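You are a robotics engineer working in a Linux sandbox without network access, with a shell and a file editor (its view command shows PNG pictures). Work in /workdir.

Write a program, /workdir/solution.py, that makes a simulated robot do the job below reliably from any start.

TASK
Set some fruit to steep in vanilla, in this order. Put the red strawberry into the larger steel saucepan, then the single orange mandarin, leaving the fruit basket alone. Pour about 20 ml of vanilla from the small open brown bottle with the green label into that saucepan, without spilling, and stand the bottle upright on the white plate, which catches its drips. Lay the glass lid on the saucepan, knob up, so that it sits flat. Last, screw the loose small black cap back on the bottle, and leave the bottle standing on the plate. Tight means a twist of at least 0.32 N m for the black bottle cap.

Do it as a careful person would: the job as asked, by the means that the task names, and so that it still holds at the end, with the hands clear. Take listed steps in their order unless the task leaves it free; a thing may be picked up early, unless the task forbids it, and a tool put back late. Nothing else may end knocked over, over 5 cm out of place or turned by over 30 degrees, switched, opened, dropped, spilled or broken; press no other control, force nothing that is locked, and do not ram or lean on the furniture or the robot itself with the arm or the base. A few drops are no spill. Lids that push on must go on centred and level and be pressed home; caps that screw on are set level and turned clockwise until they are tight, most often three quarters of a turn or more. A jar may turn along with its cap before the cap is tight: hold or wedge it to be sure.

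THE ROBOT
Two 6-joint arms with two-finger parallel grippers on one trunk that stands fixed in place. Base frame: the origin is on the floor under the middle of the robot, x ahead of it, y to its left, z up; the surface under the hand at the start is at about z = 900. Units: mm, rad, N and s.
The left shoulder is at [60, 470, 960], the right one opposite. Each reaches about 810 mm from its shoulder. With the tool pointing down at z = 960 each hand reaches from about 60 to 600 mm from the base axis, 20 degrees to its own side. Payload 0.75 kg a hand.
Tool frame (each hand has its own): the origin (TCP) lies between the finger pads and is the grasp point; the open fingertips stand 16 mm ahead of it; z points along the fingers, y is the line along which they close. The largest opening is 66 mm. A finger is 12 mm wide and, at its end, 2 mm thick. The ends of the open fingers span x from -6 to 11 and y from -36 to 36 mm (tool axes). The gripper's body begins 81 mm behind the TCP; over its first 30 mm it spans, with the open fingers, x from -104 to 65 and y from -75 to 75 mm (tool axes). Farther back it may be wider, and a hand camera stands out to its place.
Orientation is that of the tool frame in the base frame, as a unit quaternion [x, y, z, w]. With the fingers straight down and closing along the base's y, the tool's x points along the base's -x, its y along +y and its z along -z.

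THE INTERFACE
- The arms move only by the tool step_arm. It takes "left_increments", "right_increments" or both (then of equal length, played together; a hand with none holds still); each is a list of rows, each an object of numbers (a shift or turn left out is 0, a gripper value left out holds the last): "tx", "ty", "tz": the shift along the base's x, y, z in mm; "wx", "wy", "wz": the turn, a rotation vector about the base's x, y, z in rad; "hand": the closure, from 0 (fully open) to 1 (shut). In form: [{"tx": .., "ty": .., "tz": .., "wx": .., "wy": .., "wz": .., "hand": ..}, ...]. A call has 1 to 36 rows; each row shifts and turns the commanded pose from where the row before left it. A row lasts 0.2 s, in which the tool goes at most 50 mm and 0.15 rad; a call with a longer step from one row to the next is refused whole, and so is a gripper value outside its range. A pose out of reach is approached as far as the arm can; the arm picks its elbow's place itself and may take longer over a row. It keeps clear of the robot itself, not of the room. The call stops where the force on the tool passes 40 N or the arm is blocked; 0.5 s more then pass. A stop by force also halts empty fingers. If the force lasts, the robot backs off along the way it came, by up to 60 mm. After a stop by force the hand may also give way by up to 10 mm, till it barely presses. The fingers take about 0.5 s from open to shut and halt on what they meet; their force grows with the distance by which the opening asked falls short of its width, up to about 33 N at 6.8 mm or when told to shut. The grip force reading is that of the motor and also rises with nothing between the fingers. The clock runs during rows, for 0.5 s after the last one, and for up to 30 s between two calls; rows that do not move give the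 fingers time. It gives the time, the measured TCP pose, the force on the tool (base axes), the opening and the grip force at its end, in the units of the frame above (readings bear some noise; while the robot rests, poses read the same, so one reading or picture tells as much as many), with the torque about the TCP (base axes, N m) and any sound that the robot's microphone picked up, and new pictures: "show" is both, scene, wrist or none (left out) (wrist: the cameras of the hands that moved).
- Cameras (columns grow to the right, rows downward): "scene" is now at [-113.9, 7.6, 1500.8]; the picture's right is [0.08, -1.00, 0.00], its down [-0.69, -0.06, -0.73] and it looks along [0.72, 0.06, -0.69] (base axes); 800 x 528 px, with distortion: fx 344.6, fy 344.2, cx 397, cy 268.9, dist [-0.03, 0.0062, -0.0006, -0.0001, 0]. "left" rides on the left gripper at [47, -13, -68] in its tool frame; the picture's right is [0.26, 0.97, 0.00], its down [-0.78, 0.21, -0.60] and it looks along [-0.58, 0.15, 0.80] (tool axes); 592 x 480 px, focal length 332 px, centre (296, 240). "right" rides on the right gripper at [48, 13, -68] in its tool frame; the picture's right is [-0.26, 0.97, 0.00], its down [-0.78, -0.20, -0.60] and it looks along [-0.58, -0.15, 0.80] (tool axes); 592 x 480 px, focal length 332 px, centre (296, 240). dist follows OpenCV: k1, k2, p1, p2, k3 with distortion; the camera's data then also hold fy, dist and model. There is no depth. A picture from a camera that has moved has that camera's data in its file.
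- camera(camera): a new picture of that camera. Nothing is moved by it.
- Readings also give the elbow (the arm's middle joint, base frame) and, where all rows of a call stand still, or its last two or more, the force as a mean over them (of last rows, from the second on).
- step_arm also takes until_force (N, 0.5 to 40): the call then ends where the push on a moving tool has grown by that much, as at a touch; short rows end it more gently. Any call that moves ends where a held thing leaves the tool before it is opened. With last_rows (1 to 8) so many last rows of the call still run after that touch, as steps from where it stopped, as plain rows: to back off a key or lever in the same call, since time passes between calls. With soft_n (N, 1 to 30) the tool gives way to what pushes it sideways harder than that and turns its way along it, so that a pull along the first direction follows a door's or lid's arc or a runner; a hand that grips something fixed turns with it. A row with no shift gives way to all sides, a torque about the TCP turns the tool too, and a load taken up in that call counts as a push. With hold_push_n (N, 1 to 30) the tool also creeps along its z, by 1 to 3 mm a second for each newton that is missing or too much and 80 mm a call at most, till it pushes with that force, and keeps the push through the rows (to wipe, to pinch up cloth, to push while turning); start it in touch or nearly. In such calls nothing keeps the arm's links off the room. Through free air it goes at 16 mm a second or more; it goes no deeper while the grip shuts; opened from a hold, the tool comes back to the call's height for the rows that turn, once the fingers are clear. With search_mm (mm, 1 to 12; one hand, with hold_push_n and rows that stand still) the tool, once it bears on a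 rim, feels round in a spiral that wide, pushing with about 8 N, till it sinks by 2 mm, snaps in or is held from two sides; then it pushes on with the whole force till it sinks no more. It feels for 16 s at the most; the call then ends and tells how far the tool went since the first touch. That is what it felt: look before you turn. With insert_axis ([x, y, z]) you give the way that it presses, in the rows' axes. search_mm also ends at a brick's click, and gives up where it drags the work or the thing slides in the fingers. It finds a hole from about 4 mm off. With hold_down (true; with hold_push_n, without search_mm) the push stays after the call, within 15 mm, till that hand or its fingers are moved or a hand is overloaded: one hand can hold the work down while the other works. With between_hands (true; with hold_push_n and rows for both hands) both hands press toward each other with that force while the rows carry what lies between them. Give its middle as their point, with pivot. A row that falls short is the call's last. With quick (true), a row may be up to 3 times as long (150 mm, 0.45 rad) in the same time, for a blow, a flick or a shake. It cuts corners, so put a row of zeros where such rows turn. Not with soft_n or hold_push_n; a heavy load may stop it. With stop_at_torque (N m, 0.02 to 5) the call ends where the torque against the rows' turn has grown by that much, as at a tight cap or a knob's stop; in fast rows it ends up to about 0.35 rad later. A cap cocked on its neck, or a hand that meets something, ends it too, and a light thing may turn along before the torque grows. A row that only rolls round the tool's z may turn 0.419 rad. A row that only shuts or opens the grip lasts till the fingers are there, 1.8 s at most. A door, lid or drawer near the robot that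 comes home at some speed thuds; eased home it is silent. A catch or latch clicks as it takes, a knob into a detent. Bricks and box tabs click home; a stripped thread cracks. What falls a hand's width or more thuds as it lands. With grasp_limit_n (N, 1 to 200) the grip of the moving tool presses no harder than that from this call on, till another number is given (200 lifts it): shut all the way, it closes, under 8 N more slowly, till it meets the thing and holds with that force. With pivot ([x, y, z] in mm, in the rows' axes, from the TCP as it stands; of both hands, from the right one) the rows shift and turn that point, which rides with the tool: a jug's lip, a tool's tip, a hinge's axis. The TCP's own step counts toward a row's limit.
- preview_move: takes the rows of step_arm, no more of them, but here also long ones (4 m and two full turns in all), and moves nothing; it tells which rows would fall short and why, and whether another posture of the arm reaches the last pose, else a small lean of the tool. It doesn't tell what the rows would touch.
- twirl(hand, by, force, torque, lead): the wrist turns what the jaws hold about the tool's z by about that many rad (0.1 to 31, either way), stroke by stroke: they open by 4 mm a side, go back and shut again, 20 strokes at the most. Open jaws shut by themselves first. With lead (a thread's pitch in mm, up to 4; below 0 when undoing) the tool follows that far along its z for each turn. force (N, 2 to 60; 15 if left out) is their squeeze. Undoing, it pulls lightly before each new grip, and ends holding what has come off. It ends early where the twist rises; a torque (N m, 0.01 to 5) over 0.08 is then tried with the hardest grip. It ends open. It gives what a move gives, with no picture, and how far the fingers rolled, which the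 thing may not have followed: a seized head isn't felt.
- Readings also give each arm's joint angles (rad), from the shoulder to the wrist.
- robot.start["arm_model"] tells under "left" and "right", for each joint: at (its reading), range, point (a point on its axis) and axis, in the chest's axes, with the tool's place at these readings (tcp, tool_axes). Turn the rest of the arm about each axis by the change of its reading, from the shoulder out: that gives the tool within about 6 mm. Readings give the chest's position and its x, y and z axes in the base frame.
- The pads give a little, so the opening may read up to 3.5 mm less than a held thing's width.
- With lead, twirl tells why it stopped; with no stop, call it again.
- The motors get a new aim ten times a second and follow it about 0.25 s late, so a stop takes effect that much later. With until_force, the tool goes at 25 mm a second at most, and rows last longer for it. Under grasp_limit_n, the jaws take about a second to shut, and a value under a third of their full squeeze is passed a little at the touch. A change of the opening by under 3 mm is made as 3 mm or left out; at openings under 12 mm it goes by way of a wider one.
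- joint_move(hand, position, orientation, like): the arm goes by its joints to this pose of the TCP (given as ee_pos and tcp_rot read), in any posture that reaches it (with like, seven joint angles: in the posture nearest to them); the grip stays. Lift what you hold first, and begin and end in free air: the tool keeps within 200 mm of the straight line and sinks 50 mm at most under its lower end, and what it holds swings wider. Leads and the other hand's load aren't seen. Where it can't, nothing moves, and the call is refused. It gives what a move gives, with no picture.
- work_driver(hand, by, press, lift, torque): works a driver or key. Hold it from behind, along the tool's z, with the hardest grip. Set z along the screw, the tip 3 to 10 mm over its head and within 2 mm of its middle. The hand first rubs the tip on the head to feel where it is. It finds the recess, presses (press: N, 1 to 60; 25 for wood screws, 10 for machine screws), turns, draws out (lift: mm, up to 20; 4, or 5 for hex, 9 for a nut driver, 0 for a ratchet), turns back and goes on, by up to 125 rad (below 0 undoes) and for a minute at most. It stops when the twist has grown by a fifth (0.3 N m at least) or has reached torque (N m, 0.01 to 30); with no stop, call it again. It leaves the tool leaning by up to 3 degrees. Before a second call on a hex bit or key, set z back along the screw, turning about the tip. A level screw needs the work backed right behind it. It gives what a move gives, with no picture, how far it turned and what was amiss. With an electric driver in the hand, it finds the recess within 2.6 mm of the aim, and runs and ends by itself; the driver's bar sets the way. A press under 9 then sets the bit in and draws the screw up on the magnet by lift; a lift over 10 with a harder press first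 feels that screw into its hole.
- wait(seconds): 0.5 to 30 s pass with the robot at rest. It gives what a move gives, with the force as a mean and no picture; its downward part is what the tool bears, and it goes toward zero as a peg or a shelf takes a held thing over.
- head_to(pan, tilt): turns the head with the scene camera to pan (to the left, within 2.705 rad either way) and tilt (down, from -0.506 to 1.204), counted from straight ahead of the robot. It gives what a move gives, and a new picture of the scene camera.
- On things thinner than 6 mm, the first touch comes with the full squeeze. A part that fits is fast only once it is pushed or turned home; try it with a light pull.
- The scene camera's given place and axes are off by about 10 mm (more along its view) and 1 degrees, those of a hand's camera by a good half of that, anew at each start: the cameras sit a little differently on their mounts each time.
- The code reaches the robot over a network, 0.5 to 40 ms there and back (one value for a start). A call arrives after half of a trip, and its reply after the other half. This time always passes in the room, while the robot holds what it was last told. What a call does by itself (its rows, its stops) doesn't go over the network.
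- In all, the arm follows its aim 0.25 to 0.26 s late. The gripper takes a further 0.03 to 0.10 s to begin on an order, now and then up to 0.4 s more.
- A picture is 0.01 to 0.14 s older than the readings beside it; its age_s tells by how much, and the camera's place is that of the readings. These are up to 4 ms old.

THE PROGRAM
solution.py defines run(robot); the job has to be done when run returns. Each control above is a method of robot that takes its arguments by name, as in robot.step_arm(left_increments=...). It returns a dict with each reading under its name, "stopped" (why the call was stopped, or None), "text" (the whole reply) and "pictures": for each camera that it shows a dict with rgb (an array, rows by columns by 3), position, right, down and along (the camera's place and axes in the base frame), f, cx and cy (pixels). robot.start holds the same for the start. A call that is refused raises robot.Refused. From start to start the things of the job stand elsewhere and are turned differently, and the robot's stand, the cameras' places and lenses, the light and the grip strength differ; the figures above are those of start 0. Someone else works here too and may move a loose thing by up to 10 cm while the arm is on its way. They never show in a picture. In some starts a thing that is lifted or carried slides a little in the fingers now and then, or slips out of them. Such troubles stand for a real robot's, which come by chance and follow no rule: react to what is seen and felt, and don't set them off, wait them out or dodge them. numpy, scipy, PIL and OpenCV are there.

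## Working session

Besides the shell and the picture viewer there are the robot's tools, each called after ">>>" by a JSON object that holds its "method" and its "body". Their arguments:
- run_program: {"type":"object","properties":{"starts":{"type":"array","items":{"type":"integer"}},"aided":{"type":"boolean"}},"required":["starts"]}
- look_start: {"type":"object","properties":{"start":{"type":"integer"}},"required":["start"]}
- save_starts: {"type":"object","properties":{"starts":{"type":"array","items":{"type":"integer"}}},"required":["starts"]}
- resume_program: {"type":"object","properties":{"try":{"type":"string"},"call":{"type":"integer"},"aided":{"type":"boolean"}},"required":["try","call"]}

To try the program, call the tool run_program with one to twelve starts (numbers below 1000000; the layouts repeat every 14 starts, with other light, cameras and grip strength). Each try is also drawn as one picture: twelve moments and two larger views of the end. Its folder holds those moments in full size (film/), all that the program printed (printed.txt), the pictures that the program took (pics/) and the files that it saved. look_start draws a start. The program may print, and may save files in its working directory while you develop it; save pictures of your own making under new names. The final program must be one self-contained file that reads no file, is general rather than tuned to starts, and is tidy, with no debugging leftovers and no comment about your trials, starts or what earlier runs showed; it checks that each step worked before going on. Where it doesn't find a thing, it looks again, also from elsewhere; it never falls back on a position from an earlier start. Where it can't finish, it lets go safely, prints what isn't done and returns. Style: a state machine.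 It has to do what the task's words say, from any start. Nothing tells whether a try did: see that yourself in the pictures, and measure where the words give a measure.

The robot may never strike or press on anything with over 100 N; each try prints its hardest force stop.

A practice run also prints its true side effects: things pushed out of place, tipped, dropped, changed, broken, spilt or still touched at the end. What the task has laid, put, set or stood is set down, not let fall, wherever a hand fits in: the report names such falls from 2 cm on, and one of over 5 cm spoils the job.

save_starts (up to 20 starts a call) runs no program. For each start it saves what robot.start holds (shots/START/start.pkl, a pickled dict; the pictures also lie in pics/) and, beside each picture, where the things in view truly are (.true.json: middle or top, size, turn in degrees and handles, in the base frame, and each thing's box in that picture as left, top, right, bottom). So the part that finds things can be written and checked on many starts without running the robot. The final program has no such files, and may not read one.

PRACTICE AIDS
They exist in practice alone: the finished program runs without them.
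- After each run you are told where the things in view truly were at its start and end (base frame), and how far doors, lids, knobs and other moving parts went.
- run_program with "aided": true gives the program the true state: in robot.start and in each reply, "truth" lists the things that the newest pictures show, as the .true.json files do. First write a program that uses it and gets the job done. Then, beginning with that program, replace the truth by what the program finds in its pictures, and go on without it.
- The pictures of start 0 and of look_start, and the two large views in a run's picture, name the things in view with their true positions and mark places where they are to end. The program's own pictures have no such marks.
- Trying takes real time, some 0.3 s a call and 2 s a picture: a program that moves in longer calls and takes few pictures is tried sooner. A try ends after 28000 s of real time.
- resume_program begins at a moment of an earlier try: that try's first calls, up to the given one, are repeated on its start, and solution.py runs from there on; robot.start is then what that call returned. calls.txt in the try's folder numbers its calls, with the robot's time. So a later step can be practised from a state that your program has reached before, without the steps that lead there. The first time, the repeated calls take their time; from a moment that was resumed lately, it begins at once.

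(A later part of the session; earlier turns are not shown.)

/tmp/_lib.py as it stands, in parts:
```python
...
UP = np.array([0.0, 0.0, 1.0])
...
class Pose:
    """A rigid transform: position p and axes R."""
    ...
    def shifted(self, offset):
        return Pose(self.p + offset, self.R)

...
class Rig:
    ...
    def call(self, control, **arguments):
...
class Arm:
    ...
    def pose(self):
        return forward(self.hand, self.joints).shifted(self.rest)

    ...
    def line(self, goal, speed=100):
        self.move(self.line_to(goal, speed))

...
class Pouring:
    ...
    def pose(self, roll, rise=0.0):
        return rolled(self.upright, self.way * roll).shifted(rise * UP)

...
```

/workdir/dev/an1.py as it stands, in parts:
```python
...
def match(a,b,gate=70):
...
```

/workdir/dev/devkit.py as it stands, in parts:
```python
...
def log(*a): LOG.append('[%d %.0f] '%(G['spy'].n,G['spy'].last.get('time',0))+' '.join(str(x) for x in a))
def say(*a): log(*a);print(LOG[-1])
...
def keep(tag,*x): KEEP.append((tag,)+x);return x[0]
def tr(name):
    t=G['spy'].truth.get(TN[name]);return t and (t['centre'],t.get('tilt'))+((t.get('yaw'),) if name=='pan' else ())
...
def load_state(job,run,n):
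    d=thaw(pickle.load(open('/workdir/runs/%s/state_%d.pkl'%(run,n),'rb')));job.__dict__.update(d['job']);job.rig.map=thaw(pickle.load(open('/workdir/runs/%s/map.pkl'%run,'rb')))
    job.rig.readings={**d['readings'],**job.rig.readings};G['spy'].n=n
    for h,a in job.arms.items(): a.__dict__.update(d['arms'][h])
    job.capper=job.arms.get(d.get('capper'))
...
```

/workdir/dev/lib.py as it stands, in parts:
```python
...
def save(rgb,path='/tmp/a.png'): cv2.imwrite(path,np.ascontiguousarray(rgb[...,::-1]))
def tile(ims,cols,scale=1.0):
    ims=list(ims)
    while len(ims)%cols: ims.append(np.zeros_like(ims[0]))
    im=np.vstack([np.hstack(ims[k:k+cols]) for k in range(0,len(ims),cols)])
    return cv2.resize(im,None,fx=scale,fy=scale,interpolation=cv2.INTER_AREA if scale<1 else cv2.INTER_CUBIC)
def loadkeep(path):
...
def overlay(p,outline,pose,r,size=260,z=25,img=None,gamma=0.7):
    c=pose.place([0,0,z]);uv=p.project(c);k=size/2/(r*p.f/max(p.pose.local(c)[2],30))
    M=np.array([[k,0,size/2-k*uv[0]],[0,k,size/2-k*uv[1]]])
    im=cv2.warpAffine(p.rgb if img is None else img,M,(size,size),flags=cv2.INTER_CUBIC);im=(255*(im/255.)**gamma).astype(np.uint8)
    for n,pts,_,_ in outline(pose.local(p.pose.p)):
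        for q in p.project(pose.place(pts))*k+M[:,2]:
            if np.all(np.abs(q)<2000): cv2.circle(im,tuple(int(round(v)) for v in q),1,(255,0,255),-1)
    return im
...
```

```bash
cd /workdir/dev; cat parts/45_room.py parts/10_geometry.py; cat offl.py
```

```text
# ----------------------------------------------------------------------------------------------
# The shape of the hand, and the room that it has
# ----------------------------------------------------------------------------------------------

# Cross sections (z, x from, x to, y from, y to) in the tool frame; a finger's y counts from the
# half opening.
FINGER_SHAPE = ((15.5, -2, 9, 0, 3), (-14.5, -12, 15, 3, 15), (-38, -22, 19, 5, 24),
                (-50, -29, 28, 6, 29), (-62, -30, 24, 6, 29), (-76, -25, 20, 6, 29))
BODY_SHAPES = (((-77, -30, 25, -75, 75), (-103, -30, 25, -75, 75)),
               ((-108, -104, -100, -25, 25), (-125, -112, -55, -25, 25), (-140, -119, -40, -25, 25),
                (-160, -78, -35, -25, 25)),
               ((-103, -40, 20, -32, 32), (-200, -35, 35, -35, 35)))


def skin(sections, spacing):
    """Points on the sides and ends of a body given by rectangular cross sections."""
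    sections = np.array(sections, float)
    levels = np.vstack([np.linspace(a, b, int((a[0] - b[0]) / spacing) + 1, endpoint=False)
                        for a, b in zip(sections, sections[1:])] + [sections[-1]])
    points = []
    for z, x0, x1, y0, y1 in levels:
        x, y = np.meshgrid(np.linspace(x0, x1, int((x1 - x0) / spacing) + 2),
                           np.linspace(y0, y1, int((y1 - y0) / spacing) + 2))
        outside = (x == x0) | (x == x1) | (y == y0) | (y == y1) | (z == levels[0, 0])
        points.append(np.c_[x[outside], y[outside], np.full(outside.sum(), z)])
    return np.vstack(points)


COUNTER_FRONT = 275.0
FINGER_SKIN = skin(FINGER_SHAPE, 10)
BODY_SKIN = np.vstack([skin(shape, 15) for shape in BODY_SHAPES])
CAMERA_SKIN = skin(((-69, 44, 52, -13, 13), (-80, 40, 66, -13, 13), (-96, 48, 58, -13, 13)), 13)


def hand_skin(hand, opening):
    finger = FINGER_SKIN + [0, opening / 2, 0]
    return np.vstack([finger, finger * [1, -1, 1], BODY_SKIN, CAMERA_SKIN + [0, 15 * INWARD[hand], 0]])


def forearm_skin(hand, q):
    """Points on the forearm, in the base frame."""
    elbow, wrist, _ = arm_chain(hand, q)
    across = 32 * heading(q[0] + np.pi / 2)
    sides = [across - 15 * UP, -35 * UP, -across - 15 * UP, 35 * UP]
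    return (np.linspace(wrist, elbow, 16)[:, None] + sides).reshape(-1, 3)


def load_skin(name):
    return np.vstack([radius * radials(FULL_CIRCLE[::5]) + z * UP
                      for radius, top in KINDS[name].columns for z in (0, top)])


def strain(hand, pose):
    """How ill a pose suits the arm: stretched out, wrist straight or rolled far. None: out of reach."""
    q = inverse(hand, pose)
    if q is None or q[4] < 0.22:
        return None
    return (3 * max(0.75 - q[2], 0) + 0.8 * max(1.2 - q[2], 0) + 3 * max(0.5 - q[4], 0)
            + 2 * max(q[4] - 1.9, 0) + max(abs(q[3]) - 1.9, 0) + 0.5 * max(abs(q[5]) - 2.2, 0))


class Room:
    """Where the things of the job stand."""

    def __init__(self):
        self.places = {}

    def update(self, name, place):
        """Notes a thing's place. If it has moved, what lies in it or on it has gone along."""
        bears = {"pan": self.in_pan, "plate": self.on_plate}.get(name)
        if bears and name in self.places and flat_distance(place, self.places[name]) > 8:
            for other in SMALL:
                if other in self.places and bears(self.places[other]):
                    self.places[other] = self.places[other] + place - self.places[name]
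        self.places[name] = place

    def in_pan(self, point):
        return "pan" in self.places and flat_distance(point, self.places["pan"]) < PAN_INSIDE

    def on_plate(self, point):
        return "plate" in self.places and flat_distance(point, self.places["plate"]) < PLATE_WELL + 10

    def floor(self, name, point):
        """The height at which the thing would stand at this point."""
        if name == "lid" and self.in_pan(point):
            return COUNTER + LID_SEAT
        if name in SMALL and self.on_plate(point):
            return COUNTER + PLATE_FLOOR
        return COUNTER + PAN_FLOOR * (name in FRUIT and self.in_pan(point))

    def above_ground(self, points):
        """The least height of the points over the counter and the plate."""
        radius = flat_distance(points, self.places["plate"])
        plate = np.interp(radius, [PLATE_WELL, PLATE_RIM, PLATE_RIM + 3, PLATE_RIM + 8],
                          [PLATE_FLOOR, PLATE_HEIGHT, PLATE_HEIGHT, 0])
        return (points[:, 2] - COUNTER - plate).min()

    def clearance(self, points, without=()):
        """The least distance of the points from the things, each taken as upright columns."""
        columns = np.array([[*place[:2], radius, place[2] + top] for name, place in self.places.items()
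                            if name not in without for radius, top in KINDS[name].columns] + [[0, 0, 0, 0]])
        points = points[points[:, 2] < max(columns[:, 3].max() + 40, points[:, 2].min() + 1)]
        aside = flat_distance(points[:, None], columns) - columns[:, 2]
        above = points[:, 2:] - columns[:, 3]
        return np.where((aside > 0) & (above > 0), np.hypot(aside, above), np.maximum(aside, above)).min()

    def is_free(self, name, spot):
        return self.clearance(spot[None] + UP, [name]) > KINDS[name].columns[0][0] + 10

    def free_spots(self, name):
        """Places to stand a thing on: first on the plate, then on the counter beside it."""
        plate, radius = self.places["plate"], KINDS[name].columns[0][0]
        offsets = [0, (PLATE_WELL - radius - 2) / 2, PLATE_WELL - radius - 2,
                   PLATE_RIM + radius + 15, PLATE_RIM + radius + 60, PLATE_RIM + radius + 110]
        for offset in offsets:
            for angle in np.linspace(0, 2 * np.pi, 16 if offset else 1, endpoint=False):
                spot = plate + offset * heading(angle)
                spot = at_height(spot, self.floor(name, spot))
                if COUNTER_FRONT + radius + 15 < spot[0] < self.places["pan"][0] - 40 and self.is_free(name, spot):
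                    yield spot
import copy

import cv2
import numpy as np
from scipy.ndimage import map_coordinates
from scipy.optimize import least_squares
from scipy.spatial import cKDTree
from scipy.spatial.transform import Rotation

# ----------------------------------------------------------------------------------------------
# Geometry and kinematics (mm, rad)
# ----------------------------------------------------------------------------------------------

HANDS = ("right", "left")
INWARD = {"right": 1.0, "left": -1.0}
OTHER = {"right": "left", "left": "right"}
SHOULDER = {"right": np.array([60.0, -470.0, 960.0]), "left": np.array([60.0, 470.0, 960.0])}
UPPER_ARM, FOREARM, HAND_LENGTH, UPPER_BEND = 305.9, 300.0, 199.7, 0.1965
JOINT_LOW = np.array([-3.0, -1.75, 0.42, -3.0, -1.78, -3.02])
JOINT_HIGH = np.array([3.0, 1.17, 3.0, 3.0, 2.16, 3.02])
FULL_SPAN, EASY_SPAN = UPPER_ARM + FOREARM - 7, 550.0    # from shoulder to wrist
MAX_OPENING = 66.0
COUNTER = 900.0
UP = np.array([0.0, 0.0, 1.0])


class Trouble(Exception):
    """A step did not work."""


def unit(v):
    return v / np.linalg.norm(v, axis=-1, keepdims=True)


def rot(vector):
    return Rotation.from_rotvec(vector).as_matrix()


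def rotvec(matrix):
    return Rotation.from_matrix(matrix).as_rotvec()


def rot_y(a):
    return np.array([[np.cos(a), 0, np.sin(a)], [0, 1, 0], [-np.sin(a), 0, np.cos(a)]])


def rot_z(a):
    return np.array([[np.cos(a), -np.sin(a), 0], [np.sin(a), np.cos(a), 0], [0, 0, 1]])


def heading(a):
    return np.array([np.cos(a), np.sin(a), 0.0])


def at_height(point, z):
    return np.array([point[0], point[1], z], float)


def flat_distance(a, b):
    return np.linalg.norm(np.asarray(a)[..., :2] - np.asarray(b)[..., :2], axis=-1)


def angle_between(a, b):
    return np.arccos(np.clip(unit(a) @ unit(b), -1, 1))


class Pose:
    """A rigid transform: position p and axes R."""

    def __init__(self, p=(0.0, 0.0, 0.0), R=np.eye(3)):
        self.p, self.R = np.array(p, float), np.array(R, float)

    def __matmul__(self, other):
        return Pose(self.p + self.R @ other.p, self.R @ other.R)

    def inverse(self):
        return Pose(-self.R.T @ self.p, self.R.T)

    def place(self, points):
        return np.asarray(points, float) @ self.R.T + self.p

    def local(self, points):
        return (np.asarray(points, float) - self.p) @ self.R

    def shifted(self, offset):
        return Pose(self.p + offset, self.R)

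    def nudged(self, step):
        """Shifted by step[:3] and turned about its own origin by step[3:]."""
        return Pose(self.p + step[:3], rot(step[3:]) @ self.R)

    def turned(self, vector, pivot):
        return Pose(pivot + rot(vector) @ (self.p - pivot), rot(vector) @ self.R)

    def step_to(self, other):
        return np.r_[other.p - self.p, rotvec(other.R @ self.R.T)]


def tool_axes(yaw, tilt, roll=0.0):
    """Fingers down, leaning forward by tilt toward the heading yaw, rolled about themselves."""
    return rot_z(yaw) @ rot_y(np.pi - tilt) @ rot_z(roll)


def bearing(hand, point):
    """The heading from a shoulder to a point."""
    return np.arctan2(point[1] - SHOULDER[hand][1], point[0] - SHOULDER[hand][0])


def polar_pose(hand, yaw, radius, z, tilt, roll=0.0):
    return Pose(at_height(SHOULDER[hand] + radius * heading(yaw), z), tool_axes(yaw, tilt, roll))


def arm_chain(hand, q):
    """Elbow, wrist and tool pose at the joint angles q."""
    elbow = SHOULDER[hand] + UPPER_ARM * (rot_z(q[0]) @ rot_y(q[1] + UPPER_BEND))[:, 2]
    forearm = rot_z(q[0]) @ rot_y(q[1] + q[2])
    wrist = elbow + FOREARM * forearm[:, 2]
    axes = forearm @ rot_z(q[3]) @ rot_y(q[4]) @ rot_z(q[5])
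    return elbow, wrist, Pose(wrist + HAND_LENGTH * axes[:, 2], axes)


def forward(hand, q):
    return arm_chain(hand, q)[2]


def inverse(hand, pose, slack=0.0):
    """Joint angles (elbow up, wrist bent down) for a tool pose, or None beyond the limits."""
    wrist = pose.p - HAND_LENGTH * pose.R[:, 2] - SHOULDER[hand]
    length = np.linalg.norm(wrist)
    if not 100 < length < UPPER_ARM + FOREARM:
        return None
    yaw = np.arctan2(wrist[1], wrist[0])
    lean = np.arctan2(np.hypot(wrist[0], wrist[1]), wrist[2])
    upper = lean - np.arccos((UPPER_ARM**2 + length**2 - FOREARM**2) / (2 * UPPER_ARM * length))
    fore = lean + np.arccos((FOREARM**2 + length**2 - UPPER_ARM**2) / (2 * FOREARM * length))
    W = (rot_z(yaw) @ rot_y(fore)).T @ pose.R
    q = np.array([yaw, upper - UPPER_BEND, fore - upper + UPPER_BEND, np.arctan2(W[1, 2], W[0, 2]),
                  np.arccos(np.clip(W[2, 2], -1, 1)), np.arctan2(W[2, 1], -W[2, 0])])
    margin = slack * np.array([0.03, 0.03, 0.15, 0.03, 0.03, 0.03])
    return q if np.all((q > JOINT_LOW - margin) & (q < JOINT_HIGH + margin)) else None


def span(hand, pose):
    """The distance from shoulder to wrist."""
    return np.linalg.norm(pose.p - HAND_LENGTH * pose.R[:, 2] - SHOULDER[hand])


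def read_joints(reply, hand):
    q = np.array(reply[hand + "_joint angles"], float)[[0, 1, 3, 4, 5, 6]]
    return q * np.where([1, 0, 0, 1, 0, 1], INWARD[hand], 1.0)


from lib import *
def thaw(x):
    if isinstance(x,tuple) and len(x)==3 and isinstance(x[0],str) and x[0]=='@':
        c=globals()[x[1]];o=c.__new__(c);o.__dict__.update(thaw(x[2]));return o
    return {k:thaw(v) for k,v in x.items()} if isinstance(x,dict) else x
def job_at(run,n):
    d=thaw(pickle.load(open('/workdir/runs/%s/state_%d.pkl'%(run,n),'rb')))
    class R: start=d['readings']
    job=Job(R);job.__dict__.update(d['job'])
    for h,a in job.arms.items(): a.__dict__.update(d['arms'][h])
    return job
def tl(p): return round(np.degrees(angle_between(p.R[:,2],-UP)))
```

```bash
cd /workdir/dev; cat exp.sh; cat > e24.py <<'E'
def body(job,spy):
    load_state(job,'038_start17',153);arm=job.arms['right']
    z0=arm.pose
    for k in range(1,16):
        try: arm.line(z0.shifted(6*k*UP),40)
        except Trouble as t: say(t)
        spy.camera(camera='scene');say(k,arm.pose.p,'w %.1f'%arm.opening,tr('bottle'))
        if arm.opening<30: break
    job.rig.call('wait',seconds=1);spy.camera(camera='scene');say(tr('bottle'))
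E
./exp.sh e24.py; grep -A6 "STOP stopped in row 8" ../runs/031_start14/log.txt | cut -c1-200;  grep -A6 "STOP stopped in row 9" ../runs/033_start19/log.txt | cut -c1-200
```

```text
#!/bin/bash
cd /workdir/dev; cat parts/[1-6]*.py devkit.py $1 > ../solution.py
[105 172] STOP stopped in row 8 (left hand): the force on the tool passed its limit at 40 N (the readings are  spans [503, 591]
[106 173] STOP stopped in row 4 (left hand): the force on the tool passed its limit at 40 N (the readings are  spans [503, 586]
[107 174] STOP stopped in row 4 (left hand): the force on the tool passed its limit at 40 N (the readings are  spans [504, 585]
[107 174] TROUBLE lower_fruit the left arm was stopped: stopped in row 4 (left hand): the force on the tool passed its limit at 40 N (the readings are from after the stop); the commanded pose is now t
[107 174] STATE recover
[110 180] STATE take_fruit
[112 183]     fit strawberry [409.8   4.9 906. ] [409.8   4.9 906. ] -0.15 1.00
--
[193 318] STOP stopped in row 8 (left hand): the held thing left the tool; the commanded pose is now the measu spans [565, 472]
[193 318] TROUBLE lay_lid the left arm was stopped: stopped in row 8 (left hand): the held thing left the tool; the commanded pose is now the measured one
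[193 318] STATE recover
[196 322] STATE take_lid
[199 331]     fit lid [400.2 244.8 900. ] [399.6 242.3 900. ] 0.21 0.73
[199 331]     fit lid [445. 205. 900.] [444.8 204.2 900. ] 0.76 0.59
[199 331]     fit lid [525.  227.5 900. ] [524.9 227.1 900. ] 0.22 0.60
[188 305] STOP stopped in row 9 (left hand): the held thing left the tool; the commanded pose is now the measu spans [505, 462]
[188 305] TROUBLE lay_lid the left arm was stopped: stopped in row 9 (left hand): the held thing left the tool; the commanded pose is now the measured one
[188 305] STATE recover
[191 309] STATE take_lid
[193 313]     fit lid [377.8 230.4 900. ] [379.3 232.1 900. ] 0.86 0.71
[193 313]   sight lid [379.3 232.1 900. ] truth ([384.0, 231.0, 929.0], 0) [1543]
[197 319]   align lid True [-1.3 -1.3 -1. ] [ 0.2 -0.1 -0.1] 0.95 1.00 ([384.0, 231.0, 929.0], 0)
```

>>> {"method": "resume_program", "body": {"try": "038_start17", "call": 153, "aided": true}}

```text
start 17: the program ran to its end; ended at 268 s after 32 calls; force stops 8, the hardest at 40 N; side effects: vanilla bottle is still touched; picture: runs/039_start17/film.png
truly, at the start (base frame, mm): strawberry middle [320.0, -243.0, 922.0], turned -131.0 degrees; saucepan middle [693.0, 30.0, 949.0], turned 0.0 degrees; mandarin middle [566.0, 181.0, 923.0], turned 89.0 degrees; vanilla extract bottle middle [500.0, -159.0, 962.0], turned 170.0 degrees; side plate middle [395.0, -10.0, 910.0], turned -90.0 degrees; saucepan lid middle [371.0, 237.0, 929.0], turned 81.0 degrees; silicone spatula middle [430.0, 500.0, 906.0], turned -90.0 degrees; black bottle cap middle [395.0, -62.0, 914.0], turned -90.0 degrees
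truly, at the end (base frame, mm): strawberry middle [623.0, 27.0, 927.0], turned -87.0 degrees; saucepan middle [659.0, 35.0, 949.0], turned -4.0 degrees; mandarin middle [577.0, 39.0, 928.0], turned 102.0 degrees; vanilla extract bottle middle [498.0, -159.0, 1044.0], turned 169.0 degrees; side plate middle [395.0, -10.0, 910.0], turned -90.0 degrees; saucepan lid middle [371.0, 237.0, 929.0], turned 81.0 degrees; black bottle cap middle [395.0, -62.0, 914.0], turned -90.0 degrees; spoon middle [690.0, -135.0, 909.0], turned 2.0 degrees; silicone spatula middle [430.0, 500.0, 906.0], turned -90.0 degrees; whisk middle [730.0, -290.0, 927.0], turned 3.0 degrees; ramekin middle [650.0, -410.0, 923.0], turned -90.0 degrees; hob power key middle [644.0, 505.0, 903.0], slid to -0.0 (shut 0.0, open 2.0); dial middle [890.0, -150.0, 948.0], turned to 0.0 degrees (shut 0.0, open 355.0); hob plus key middle [644.0, 542.0, 903.0], slid to -0.0 (shut 0.0, open 2.0); ramekin middle [780.0, -420.0, 923.0], turned -90.0 degrees; hob minus key middle [644.0, 570.0, 903.0], slid to -0.0 (shut 0.0, open 2.0)
truly, parts that move: hob power key slides from 0 (shut) to 2 (open) mm: -0 at the start, -0 to -0 on the way, -0 at the end; hob plus key slides from 0 (shut) to 2 (open) mm: -0 at the start, -0 to -0 on the way, -0 at the end; hob minus key slides from 0 (shut) to 2 (open) mm: -0 at the start, -0 to -0 on the way, -0 at the end; back right ring key slides from 0 (shut) to 2 (open) mm: -0 at the start, -0 to -0 on the way, -0 at the end; top baking drawer slides from 0 (shut) to 380 (open) mm: 0 at the start, 0 to 0 on the way, 0 at the end; front right ring key slides from 0 (shut) to 2 (open) mm: -0 at the start, -0 to -0 on the way, -0 at the end; back left ring key slides from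 0 (shut) to 2 (open) mm: -0 at the start, -0 to -0 on the way, -0 at the end; dial turns from 0 (shut) to 355 (open) degrees: 0 at the start, 0 to 0 on the way, 0 at the end
[155 253] 1 [ 498.7 -163.3  979.6] w 46.9 ([500.0, -160.0, 962.0], 1)
[157 254] 2 [ 498.2 -164.1  982. ] w 46.9 ([499.0, -161.0, 963.0], 1)
[159 255] 3 [ 497.7 -163.9  988.5] w 46.9 ([498.0, -160.0, 970.0], 1)
[161 256] 4 [ 498.4 -163.2  996.3] w 46.9 ([499.0, -159.0, 979.0], 1)
[163 257] 5 [ 497.5 -162.7 1003.5] w 46.9 ([498.0, -159.0, 985.0], 1)
[165 258] 6 [ 496.6 -163.5 1006.8] w 46.9 ([497.0, -160.0, 989.0], 1)
[167 258] 7 [ 498.3 -163.1 1014.7] w 46.9 ([498.0, -159.0, 996.0], 1)
[169 259] 8 [ 498.  -164.4 1020.4] w 46.9 ([499.0, -161.0, 1002.0], 1)
[171 260] 9 [ 498.6 -163.6 1025.1] w 46.9 ([499.0, -160.0, 1007.0], 1)
[173 261] 10 [ 497.8 -164.3 1031.1] w 46.9 ([498.0, -161.0, 1013.0], 1)
[175 262] 11 [ 498.2 -163.6 1037.5] w 46.9 ([498.0, -160.0, 1019.0], 1)
[177 263] 12 [ 497.5 -163.7 1043.8] w 46.9 ([498.0, -160.0, 1026.0], 1)
[179 264] 13 [ 498.4 -164.1 1049.6] w 46.9 ([499.0, -160.0, 1032.0], 1)
[181 265] 14 [ 497.7 -163.1 1056.3] w 46.9 ([498.0, -159.0, 1039.0], 1)
[183 266] 15 [ 498.1 -163.1 1061.2] w 46.9 ([498.0, -159.0, 1043.0], 1)
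[185 268] ([498.0, -159.0, 1044.0], 1)
sim 268 s, real 50 s
```

```bash
cd /workdir/dev; cat > e24.py <<'E'
def body(job,spy):
    load_state(job,'038_start17',153);arm=job.arms['right']
    z0=arm.pose
    for k in range(4):
        job.rig.call('wait',seconds=0.5);spy.camera(camera='scene');say(k,arm.pose.p,'w %.1f'%arm.opening,tr('bottle'))
    for k in range(1,5):
        try: arm.line(z0.shifted(30*k*UP),100)
        except Trouble as t: say(t)
        spy.camera(camera='scene');say(k,arm.pose.p,'w %.1f'%arm.opening,tr('bottle'))
        if arm.opening<30: break
E
./exp.sh e24.py; grep -n -A8 "took bottle" ../runs/032_start19/log.txt | cut -c1-200 | head -24
```

```text
136:[149 238]   took bottle right w46.4 tilt 70 [-0.3 -0.2 -0.3] [-0.   0.3 -0.3]
137-[151 239]   hold bottle w46.8 [ 0.8  1.5 -2.7] [-0.   4.7  2.1] 0.34 0.66 True ([459.0, -257.0, 962.0], 0)
138-[151 239] STATE pour
139-[155 249]     fit pan [567.9  49.4 900. ] [565.1  50.5 900. ] 0.88 0.72
140-[155 249]   sight pan [565.1  50.5 900. ] truth ([653.0, 42.0, 949.0], 0, -4.0) [1737]
141-[157 251]   hold bottle w46.8 [3.7 0.3 1.5] [-0.   0.4  0.1] 0.42 0.62 False ([595.0, -15.0, 1056.0], 9)
142-[157 251]   settled right [-0.1 -1.3 -2.3] [-0.4  0.2  0. ] 0
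143-[161 260] TRUTH moved saucepan [653.0, 42.0, 949.0] [642.0, 60.0, 949.0] 0 tcp [array([ 592.3,  -17.3, 1069.8]), array([ 552.6,  140.7, 1165.6])]
144-[162 260] STATE stand_bottle
--
200:[243 381]   took bottle left w48.0 tilt 75 [-1.   1.4 -1.6] [ 0.4  0.2 -0.1]
201-[244 381]   hold bottle w48.0 [0.1 0.6 0.4] [-0.  -0.2  0.1] 0.80 0.69 False ([353.0, -52.0, 968.0], 0)
202-[245 382]   settled left [ 0.1 -0.8  3.6] [-0.5 -0.1  0.1] 0
203-[246 384]   shifted [348.1 -44.  906.2] [348.2 -43.4 906. ]
204-[246 384] STATE seat_cap
205-[251 394]   mouth [ 349.2  -45.3 1030.1] [ 0.7 -1.2  0.4] 0.44 2.00 ([352.0, -46.0, 968.0], 0)
206-[252 394]   hold cap w25.6 [ 3.5  0.2 -6.9] [ 0.  -0.1  0. ] 0.36 0.54 True ([340.0, -64.0, 1070.0], 0)
207-[252 394] TROUBLE seat_cap the right arm cannot reach [ 349.  -48. 1061.]
208-[252 394] STATE recover
```

>>> {"method": "resume_program", "body": {"try": "038_start17", "call": 153, "aided": true}}

```text
start 17: the program ran to its end; ended at 261 s after 16 calls; force stops 0; side effects: vanilla bottle is still touched; picture: runs/040_start17/film.png
truly, at the start (base frame, mm): strawberry middle [320.0, -243.0, 922.0], turned -131.0 degrees; saucepan middle [693.0, 30.0, 949.0], turned 0.0 degrees; mandarin middle [566.0, 181.0, 923.0], turned 89.0 degrees; vanilla extract bottle middle [500.0, -159.0, 962.0], turned 170.0 degrees; side plate middle [395.0, -10.0, 910.0], turned -90.0 degrees; saucepan lid middle [371.0, 237.0, 929.0], turned 81.0 degrees; silicone spatula middle [430.0, 500.0, 906.0], turned -90.0 degrees; black bottle cap middle [395.0, -62.0, 914.0], turned -90.0 degrees
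truly, at the end (base frame, mm): strawberry middle [623.0, 27.0, 927.0], turned -87.0 degrees; saucepan middle [659.0, 35.0, 949.0], turned -4.0 degrees; mandarin middle [577.0, 39.0, 928.0], turned 102.0 degrees; vanilla extract bottle middle [499.0, -160.0, 1079.0], turned 173.0 degrees; side plate middle [395.0, -10.0, 910.0], turned -90.0 degrees; saucepan lid middle [371.0, 237.0, 929.0], turned 81.0 degrees; black bottle cap middle [395.0, -62.0, 914.0], turned -90.0 degrees; silicone spatula middle [430.0, 500.0, 906.0], turned -90.0 degrees; spoon middle [690.0, -135.0, 909.0], turned 2.0 degrees; whisk middle [730.0, -290.0, 927.0], turned 3.0 degrees; ramekin middle [650.0, -410.0, 923.0], turned -90.0 degrees; hob power key middle [644.0, 505.0, 903.0], slid to -0.0 (shut 0.0, open 2.0); hob plus key middle [644.0, 542.0, 903.0], slid to -0.0 (shut 0.0, open 2.0); hob minus key middle [644.0, 570.0, 903.0], slid to -0.0 (shut 0.0, open 2.0); dial middle [890.0, -150.0, 948.0], turned to 0.0 degrees (shut 0.0, open 355.0); ramekin middle [780.0, -420.0, 923.0], turned -90.0 degrees
truly, parts that move: dial turns from 0 (shut) to 355 (open) degrees: 0 at the start, 0 to 0 on the way, 0 at the end; hob power key slides from 0 (shut) to 2 (open) mm: -0 at the start, -0 to -0 on the way, -0 at the end; hob plus key slides from 0 (shut) to 2 (open) mm: -0 at the start, -0 to -0 on the way, -0 at the end; hob minus key slides from 0 (shut) to 2 (open) mm: -0 at the start, -0 to -0 on the way, -0 at the end
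[155 253] 0 [ 498.1 -163.3  972.5] w 46.6 ([499.0, -160.0, 975.0], 1)
[157 254] 1 [ 498.4 -163.7  972.5] w 46.6 ([500.0, -160.0, 976.0], 1)
[159 255] 2 [ 498.7 -163.4  974.2] w 46.6 ([500.0, -160.0, 976.0], 1)
[161 256] 3 [ 498.6 -163.4  975.2] w 46.9 ([500.0, -160.0, 962.0], 0)
[163 257] 1 [ 498.9 -162.9  996.6] w 46.9 ([500.0, -159.0, 984.0], 0)
[165 258] 2 [ 497.5 -163.4 1034.3] w 46.9 ([498.0, -159.0, 1021.0], 0)
[167 259] 3 [ 498.1 -162.7 1061.1] w 46.9 ([499.0, -158.0, 1048.0], 0)
[169 260] 4 [ 497.9 -164.1 1092.1] w 46.9 ([499.0, -160.0, 1079.0], 0)
sim 260 s, real 31 s
```

```bash
cd /workdir/runs; python - <<'E'
import glob,re
for f in sorted(glob.glob('0[23]*/log.txt')):
    L=open(f).read().split('\n')
    for l in L:
        m=re.match(r'\[(\d+) \d+\]\s+hold (\w+) w(\S+) \[(.*?)\] \[(.*?)\] (\S+) (\S+) (.*)',l)
        if m:
            d=[float(x) for x in m[4].split()];s=float(m[6])
            if s>0.6 and sum(x*x for x in d)>2.5**2: print(f[:12],l[:150])
E
cd /workdir/dev; cat parts/40_things.py | sed -n 1,200p
```

```text
026_start31/ [332 460]   hold cap w25.7 [ 3.6  0.7 -4.1] [-0.1 -0.2  0. ] 0.83 0.50 True ([372.0, -44.0, 1028.0], 0)
026_start31/ [343 468]   hold cap w25.7 [-2.6 -0.6  4.6] [ 0. -0.  0.] 0.96 0.54 True ([364.0, -22.0, 1059.0], 5)
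026_start31/ [360 485]   hold cap w26.0 [ 2.6  0.4 -5.6] [-0.  -0.2  0. ] 0.74 0.50 True ([373.0, -43.0, 1028.0], 0)
028_start8/l [96 163]   hold bottle w47.0 [-2.3  0.6  2.9] [-0.1 -1.7  0.4] 0.73 0.54 False ([568.0, 17.0, 1066.0], 7)
031_start14/ [264 444]   hold cap w26.0 [-0.4  0.   5.9] [-0.  -0.3 -0. ] 0.93 0.65 True ([357.0, -29.0, 1061.0], 7)
032_start15/ [231 368]   hold cap w25.6 [-0.4  0.3  2.8] [ 0.1 -0.4  0. ] 0.68 0.54 True ([395.0, 65.0, 1067.0], 6)
032_start19/ [229 358]   hold cap w26.0 [-1.9 -0.5 -4. ] [-0.  -0.1  0. ] 1.00 0.57 True ([426.0, -8.0, 937.0], 0)
033_start19/ [164 272]   hold bottle w45.2 [ 3.9  0.9 -3.6] [-0.1  0.6  1. ] 0.86 0.59 False ([348.0, -48.0, 995.0], 1)
# ----------------------------------------------------------------------------------------------
# The things of the job: their shapes, and how they are found in pictures
# ----------------------------------------------------------------------------------------------

# A thing's frame has its origin in the middle of its underside.
PAN_INSIDE, PAN_RIM, PAN_HEIGHT, PAN_FLOOR = 82.0, 89.2, 92.7, 4.0
PLATE_WELL, PLATE_RIM, PLATE_HEIGHT, PLATE_FLOOR = 66.0, 100.0, 20.4, 6.0
LID_RIM, LID_RIM_HEIGHT, KNOB_RADIUS, KNOB_HEIGHT = 89.9, 10.7, 21.0, 52.0
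LID_SEAT = PAN_HEIGHT - 5.5     # how high the lid's underside lies when it is on the pan
BOTTLE_RADIUS, BOTTLE_HEIGHT, LABEL = 24.7, 123.5, (10.0, 65.5)
CAP_RADIUS, CAP_HEIGHT = 13.5, 16.0
CAP_SEAT = 9.7                  # how far the loose cap sinks over the neck
LID_GLASS, MOUTH_OUTSIDE, MOUTH_INSIDE = 78.8, 10.0, 8.5
KNOB_PROFILE = ((0, 31.2), (11.8, 31.2), (8.8, 41.4), (12, 44.5), (19.1, 47), (20.3, 49), (20.8, 53.6),
                (19.3, 56.7), (12.3, 58.6), (0, 58.6))
BOTTLE_PROFILE = ((0, 0), (22.5, 0), (24.7, 3), (24.7, 68), (23.5, 75), (21.5, 80.3), (16.5, 85.8),
                  (11.1, 90.7), (10.2, 95), (11.6, 107.2), (9.9, 111), (9.9, 123.5), (0, 123.5))
CAP_PROFILE = ((0, 0), (13.5, 0), (13.5, 14.8), (12.3, 16), (0, 16))
FRUIT = ("strawberry", "mandarin")
SMALL = FRUIT + ("bottle", "cap")
SEARCH_LOW, SEARCH_HIGH = np.array([220.0, -520.0]), np.array([780.0, 600.0])


def tone(picture, name):
    """Channels that are the higher, the more a pixel is bright, dark or warm; or all three colours."""
    if name not in picture.tones:
        r, g, b = cv2.split(cv2.GaussianBlur(picture.rgb.astype(np.float32), (0, 0), 0.6))
        picture.tones[name] = {"bright": lambda: [np.sqrt(r + g + b) / 14],
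                               "dark": lambda: [np.sqrt(r + g + b) / -14],
                               "warm": lambda: [4 * (r - b) / (r + b + 300)],
                               "any": lambda: [np.sqrt(channel) / 8 for channel in (r, g, b)]}[name]()
    return picture.tones[name]


def coloured(picture, name):
    r, g, b = cv2.split(cv2.GaussianBlur(picture.rgb.astype(np.float32), (0, 0), 1.5))
    if name == "red":
        return (r > 1.55 * g + 6) & (r > 1.55 * b + 6) & (g - b < 0.2 * (r - b))
    if name == "orange":
        return (r > 1.6 * b + 30) & (g - b > 0.2 * (r - b)) & (g - b < 0.75 * (r - b))
    return (g > 1.15 * r + 4) & (b > 1.05 * r + 2) & (b < 1.1 * g)


# An outline is a list of edges: the tone that is high inside, and points with their tangents and
# outward directions.

def radials(angles):
    return np.c_[np.cos(angles), np.sin(angles), 0 * angles]


def arc(name, radius, z, angles, outward=None):
    radial = radials(angles)
    outward = radial if outward is None else np.tile(outward, (len(angles), 1))
    return name, radius * radial + z * UP, np.cross(UP, radial), outward


def silhouette(name, profile, eye, spacing):
    """The edge, as seen from the eye, of a turned body with these corners (radius, z) from below up."""
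    radius, z = np.transpose(profile)
    dr, dz = np.diff(radius), np.diff(z)
    facing, distance = np.arctan2(eye[1], eye[0]), np.hypot(eye[0], eye[1])
    halves = np.arccos(np.clip((dz * radius[:-1] + dr * (eye[2] - z[:-1])) / (dz * distance + 1e-9), -1, 1))
    normals = unit(np.c_[dz, -dr])
    rows = []    # angle, radius, z, the tangent's radial, round and upward parts, the normal's two

    def shares(length):
        count = int(length / spacing + 0.5)
        return (np.arange(count) + 0.5) / max(count, 1)
    for k, half in enumerate(halves):
        if 0 < half < np.pi:
            rows += [(half, radius[k] + s * dr[k], z[k] + s * dz[k], dr[k], 0, dz[k], *normals[k])
                     for s in shares(np.hypot(dr[k], dz[k]))]
        if k:
            turn = halves[k - 1] - half
            rows += [(half + s * turn, radius[k], z[k], 0, 1, 0, *(normals[k] + normals[k - 1]))
                     for s in shares(abs(turn) * radius[k])]
    rows = np.tile(np.reshape(rows, (-1, 8)), (2, 1))
    radial = radials(facing + rows[:, 0] * np.repeat([1, -1], len(rows) // 2))
    points = rows[:, 1:2] * radial + rows[:, 2:3] * UP
    tangents = unit(rows[:, 3:4] * radial + rows[:, 4:5] * np.cross(UP, radial) + rows[:, 5:6] * UP)
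    levels = np.arange(z[0] + 0.5, z[-1], 2)
    share = (levels - points[:, 2:]) / (eye[2] - points[:, 2:] + 1e-6)
    passing = np.linalg.norm(points[:, None, :2] + share[..., None] * (eye - points)[:, None, :2], axis=2)
    free = np.all(passing > np.interp(levels, z, radius) - 0.4, 1)
    return name, points[free], tangents[free], (rows[:, 6:7] * radial + rows[:, 7:8] * UP)[free]


FULL_CIRCLE = np.linspace(0, 2 * np.pi, 120, endpoint=False)


def ring_outline(radius, z):
    return lambda eye: [arc("bright", radius, z, FULL_CIRCLE)]


def lid_outline(eye):
    """From above its steel ring, from close by its knob."""
    edges = []
    if eye[2] > 110:
        edges += [arc("bright", LID_RIM, LID_RIM_HEIGHT, FULL_CIRCLE),
                  arc("any", LID_GLASS, LID_RIM_HEIGHT, FULL_CIRCLE[::2])]
    if np.linalg.norm(eye) < 330 or not edges:
        edges.append(silhouette("any", KNOB_PROFILE, eye, 3))
    return edges


def ball_outline(radius, half_height, middle):
    axes = np.array([radius, radius, half_height])

    def outline(eye):
        toward = (eye - middle * UP) / axes
        u = unit(np.cross(toward, [1.0, 0.1, 0.0]))
        angles = np.linspace(0, 2 * np.pi, 48, endpoint=False)[:, None]
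        radial = np.cos(angles) * u + np.sin(angles) * np.cross(unit(toward), u)
        share = 1 / max(toward @ toward, 1.1)
        rim = share * toward + np.sqrt(1 - share) * radial
        return [("warm", rim * axes + middle * UP, unit(np.cross(toward, radial) * axes), radial)]
    return outline


def bottle_outline(eye):
    """Without the top, which the cap may cover."""
    name, *edge = silhouette("any", BOTTLE_PROFILE, eye, 4)
    half = np.arccos(min(BOTTLE_RADIUS / (np.hypot(eye[0], eye[1]) + 1e-6), 1))
    front = np.arctan2(eye[1], eye[0]) + half * np.linspace(-0.85, 0.85, int(10 * half))
    return [(name, *(part[edge[0][:, 2] < 106] for part in edge)),
            arc("bright", BOTTLE_RADIUS, LABEL[1], front, UP), arc("bright", BOTTLE_RADIUS, LABEL[0], front, -UP)]


def mouth_outline(_):
    return [arc("any", radius, 0, FULL_CIRCLE[::3]) for radius in (MOUTH_OUTSIDE, MOUTH_INSIDE)]


def capped_outline(eye):
    """The cap on the neck, in the mouth's frame."""
    return [silhouette("any", np.array(CAP_PROFILE) - [0, CAP_SEAT + 2], eye, 2.5)]


def cap_outline(eye):
    return [silhouette("dark", CAP_PROFILE, eye, 2.5)]


def probes(pictures, outline, pose):
    """For each edge in view: picture, tone, points, pixels, normals and pixels per mm; and how many
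    whole outlines' worth that is."""
    found, visible = [], 0.0
    for picture in pictures:
        edges = outline(pose.local(picture.pose.p))
        for name, points, tangents, outwards in edges:
            uv, along, out = (picture.project(pose.place(points + 0.1 * d)) for d in (0, tangents, outwards))
            normals = (along - uv)[:, ::-1] * [1, -1]
            normals /= np.linalg.norm(normals, axis=1, keepdims=True) + 1e-9
            normals *= np.where(((out - uv) * normals).sum(1, keepdims=True) < 0, 1, -1)
            depth = picture.pose.local(pose.place(points))[:, 2]
            shown = picture.shows(uv, 4) & (depth > 25)
            if shown.any():
                visible += shown.sum() / sum(len(edge[1]) for edge in edges)
                found.append((picture, name, points[shown], uv[shown], normals[shown],
                              picture.f / np.median(depth[shown])))
    return found, visible


def best_match(edges, guess, basis):
    """The step, among the likely ones, that lays the edges on the most contrast."""
    tables, slopes, pitches = [], [], []
    for picture, name, points, uv, normals, scale in edges:
        slope = np.transpose([((picture.project(guess.nudged(0.01 * column).place(points)) - uv) * normals).sum(1)
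                              for column in basis.T]) * 100
        pitch = max(np.linalg.norm(slope, axis=1).max() / 20, 0.5)
        table = np.maximum(slopes_across(tone(picture, name), uv, normals, pitch * np.arange(-60, 61)), 0)
        table = (table / (table + 0.05)).astype(np.float32)
        tables.append(cv2.GaussianBlur(table, (13, 1), 1.6) - cv2.blur(table, (31, 1)))
        slopes.append(slope / pitch)
    table, slope = np.vstack(tables), np.vstack(slopes)
    _, strengths, directions = np.linalg.svd(slope, full_matrices=False)
    ranges = [np.linspace(-2.5, 2.5, 2 * int(1.2 * strength / np.sqrt(len(slope))) + 1) * (strength**2 > len(slope))
              for strength in strengths[:3]]
    steps = np.stack(np.meshgrid(*ranges), -1).reshape(-1, len(ranges)) @ directions[:3]
    steps = steps[(steps**2).sum(1) < 8]
    columns = np.clip(np.round(steps @ slope.T).astype(int) + 60, 0, 120)
    return steps[np.argmax(table[np.arange(len(table)), columns].mean(1) - 0.003 * (steps**2).sum(1))]


def fit_outline(pictures, outline, guess, basis, slack=0.5):
    """Moves an outline onto the pictures' edges. The basis' columns are its likely shifts and turns.

    Returns the pose, the share of the visible outline that lies on edges, and how many whole
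    outlines' worth was visible.
    """
    def misfit(x):
        pose = guess.nudged(basis @ x)
        return np.concatenate([((picture.project(pose.place(points)) - found) * normals).sum(1) / noise
                               for picture, points, found, normals, noise in seen] + [x])

    edges, visible = probes(pictures, outline, guess)
    if sum(len(edge[2]) for edge in edges) < 10:
        return guess, 0.0, visible
    step = best_match(edges, guess, basis)
    for reach in (2.5, 2.0):
        edges, visible = probes(pictures, outline, guess.nudged(basis @ step))
        seen = []
```

```bash
cd /workdir/dev; for s in 10 12 3 31 8; do echo == $s; grep "pouring" ../runs/038_start$s/log.txt | awk '{gsub(/\]/,"",$2); printf "%s:%s/%s/%s ", $2,$5,$7,$NF}' | tr -d ')' | fold -w 220; echo; done; cat t45.py; cat lib.py
```

```text
== 10
263:77.0/0/77 264:77.7/0/77 265:78.1/0/78 266:78.4/4/78 267:78.7/1/78 268:79.0/0/79 269:79.4/0/79 270:80.1/0/80 270:80.1/5/80 272:80.6/6/80 272:81.1/2/81 273:81.1/6/81 274:81.7/2/81 275:82.1/4/82 276:82.4/2/82 277:82.8/6
/82 279:83.3/1/83 280:83.2/1/83 281:84.0/4/84 282:84.0/141/84 282:84.5/313/84 290:85.5/1008/85 297:86.3/3317/86 303:87.0/3527/87 310:88.1/5794/88 
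== 12
281:76.8/0/77 282:77.3/6/77 283:77.6/2/78 284:78.3/0/78 285:78.6/1/79 286:78.6/0/79 287:79.5/1/79 288:79.5/0/80 289:79.8/0/80 290:80.3/0/80 291:80.5/0/81 292:80.9/0/81 293:81.2/1/81 294:81.8/2/82 295:81.8/2/82 296:82.4/0
/82 297:82.9/4/83 298:83.2/0/83 298:83.5/5/83 300:83.7/0/84 301:84.3/0/84 302:84.4/0/84 303:84.7/0/85 304:85.1/5/85 304:85.3/2/85 306:86.1/0/86 306:86.3/0/86 308:86.9/0/87 308:86.9/59/87 309:87.3/118/87 310:87.8/183/88 3
11:88.1/940/88 317:88.5/3417/89 325:89.8/5122/90 332:89.9/4688/90 339:91.3/5825/91 
== 3
271:77.4/0/77 272:77.8/0/78 273:78.3/0/78 274:78.3/1/78 275:78.7/4/79 276:79.1/0/79 276:79.5/0/79 277:80.0/0/80 278:80.3/0/80 279:80.5/1/80 280:81.0/0/81 281:81.5/0/81 282:81.5/7/81 283:81.9/92/82 284:82.5/343/82 291:83.
5/1583/83 298:84.5/2379/84 305:85.1/3521/85 311:86.1/5600/86 
== 31
309:77.5/0/77 310:78.0/0/78 311:78.0/0/78 312:78.3/0/78 313:78.9/0/79 314:78.9/4/79 314:79.6/1/79 315:80.1/0/80 316:80.4/1/80 317:81.0/0/81 318:80.9/1/81 319:81.4/0/81 320:82.2/10/82 321:82.3/0/82 322:82.6/3/82 323:83.2/
0/83 324:83.6/0/83 325:83.8/0/84 326:84.4/0/84 327:84.5/0/84 328:84.7/0/85 329:85.1/0/85 330:85.4/35/85 330:86.0/97/86 331:86.2/343/86 338:87.3/1678/87 345:88.7/4101/88 352:89.2/4712/89 360:89.9/4968/90 
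== 8
258:77.6/3/76 259:77.7/0/76 260:77.7/1/76 261:78.4/0/77 262:78.5/3/77 263:79.2/4/77 264:79.3/1/78 265:79.7/0/78 266:80.1/0/78 267:80.3/0/78 268:80.9/0/79 269:81.2/0/79 270:81.6/6/80 271:81.9/5/80 272:82.2/0/80 273:82.6/1
/81 274:82.9/0/81 275:83.4/1/82 276:84.0/1/82 277:84.2/3/83 278:84.2/4/82 279:84.7/3/83 280:84.8/0/83 281:85.2/0/84 282:85.8/0/84 283:86.2/0/84 284:86.2/35/84 285:86.9/169/85 286:87.1/305/85 293:88.5/1675/87 300:89.2/402
2/87 306:89.8/5055/88 314:91.0/5734/89 
from lib import *
import sys
ims=[]
for run in sys.argv[1:]:
    K=loadkeep('/workdir/runs/%s/keep.pkl'%run);pan=[k[2] for k in K if k[0]=='dry'][0]
    P=[k[1] for k in K if k[0]=='pour'];A=[k[1] for k in K if k[0]=='after']
    for p in [P[-4],P[-3],P[-2],P[-1]]+A:
        ims.append(overlay(p,lambda e:[],Pose(pan),95,300,30))
save(tile(ims,5))
import glob,pickle,time,os
_src=''.join(open(f).read() for f in sorted(glob.glob('/workdir/dev/parts/*.py')))
open('/tmp/_lib.py','w').write(_src)
exec(compile(_src,'/tmp/_lib.py','exec'))
def note(*a): pass
np.set_printoptions(precision=2,suppress=True,linewidth=200)
def save(rgb,path='/tmp/a.png'): cv2.imwrite(path,np.ascontiguousarray(rgb[...,::-1]))
def tile(ims,cols,scale=1.0):
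    ims=list(ims)
    while len(ims)%cols: ims.append(np.zeros_like(ims[0]))
    im=np.vstack([np.hstack(ims[k:k+cols]) for k in range(0,len(ims),cols)])
    return cv2.resize(im,None,fx=scale,fy=scale,interpolation=cv2.INTER_AREA if scale<1 else cv2.INTER_CUBIC)
def loadkeep(path):
    out=[]
    for k in pickle.load(open(path,'rb')):
        row=[]
        for x in k:
            if isinstance(x,dict) and 'rgb' in x and 'pose' in x:
                p=Picture.__new__(Picture);p.__dict__.update(x);p.pose=Pose(*x['pose']);p.tones={};p.grey=cv2.cvtColor(p.rgb,cv2.COLOR_RGB2GRAY).astype(np.float32);p.clear=np.unpackbits(x['clear'])[:p.grey.size].reshape(p.grey.shape)>0;x=p
            elif isinstance(x,tuple) and len(x)==2 and getattr(x[1],'shape',0)==(3,3): x=Pose(*x)
            row.append(x)
        out.append(row)
    return out
TN={'pan':'saucepan','plate':'side plate','lid':'saucepan lid','strawberry':'strawberry','mandarin':'mandarin','bottle':'vanilla extract bottle','cap':'black bottle cap'}
def overlay(p,outline,pose,r,size=260,z=25,img=None,gamma=0.7):
    c=pose.place([0,0,z]);uv=p.project(c);k=size/2/(r*p.f/max(p.pose.local(c)[2],30))
    M=np.array([[k,0,size/2-k*uv[0]],[0,k,size/2-k*uv[1]]])
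    im=cv2.warpAffine(p.rgb if img is None else img,M,(size,size),flags=cv2.INTER_CUBIC);im=(255*(im/255.)**gamma).astype(np.uint8)
    for n,pts,_,_ in outline(pose.local(p.pose.p)):
        for q in p.project(pose.place(pts))*k+M[:,2]:
            if np.all(np.abs(q)<2000): cv2.circle(im,tuple(int(round(v)) for v in q),1,(255,0,255),-1)
    return im
def tonergb(p,n): return np.repeat(np.clip(tone(p,n)*100+60,0,255).astype(np.uint8)[...,None],3,2)
```

```bash
cd /workdir/dev; for s in 10 12 3 31 8; do grep "took bottle\|emptied" ../runs/038_start$s/log.txt | cut -c1-60 | tr '\n' ' '; echo; done; cat > t46.py <<'E'
from lib import *
import sys
ims=[]
for run in sys.argv[1:]:
    K=loadkeep('/workdir/runs/%s/keep.pkl'%run);pan=[k[2] for k in K if k[0]=='dry'][0]
    P=[k[1] for k in K if k[0]=='pour'];L=[k[1] for k in K if k[0]=='level'];A=[k[1] for k in K if k[0]=='after']
    for p in [P[-1]]+L+A:
        ims.append(overlay(p,lambda e:[],Pose(pan),95,300,30))
save(tile(ims,6))
E
python t46.py 038_start{10,12,3,31,8}
```

```text
[143 241]   took bottle right w47.0 tilt 70 [-0.5 -0.7  1.2] [226 342] emptied 127.4105691881465 
[152 259]   took bottle right w46.9 tilt 70 [-0.6  1.1  0.8] [259 372] emptied 127.4669566860468 
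[151 249]   took bottle right w46.9 tilt 70 [ 0.3 -0.8  0.3] [224 344] emptied 126.74590133841535 
[176 287]   took bottle right w47.1 tilt 70 [-0.8  1.1 -0. ] [269 392] emptied 126.3029053962539 
[138 236]   took bottle right w47.0 tilt 70 [0.4 0.9 0.4] [0 [238 346] emptied 126.32167292325354 
```

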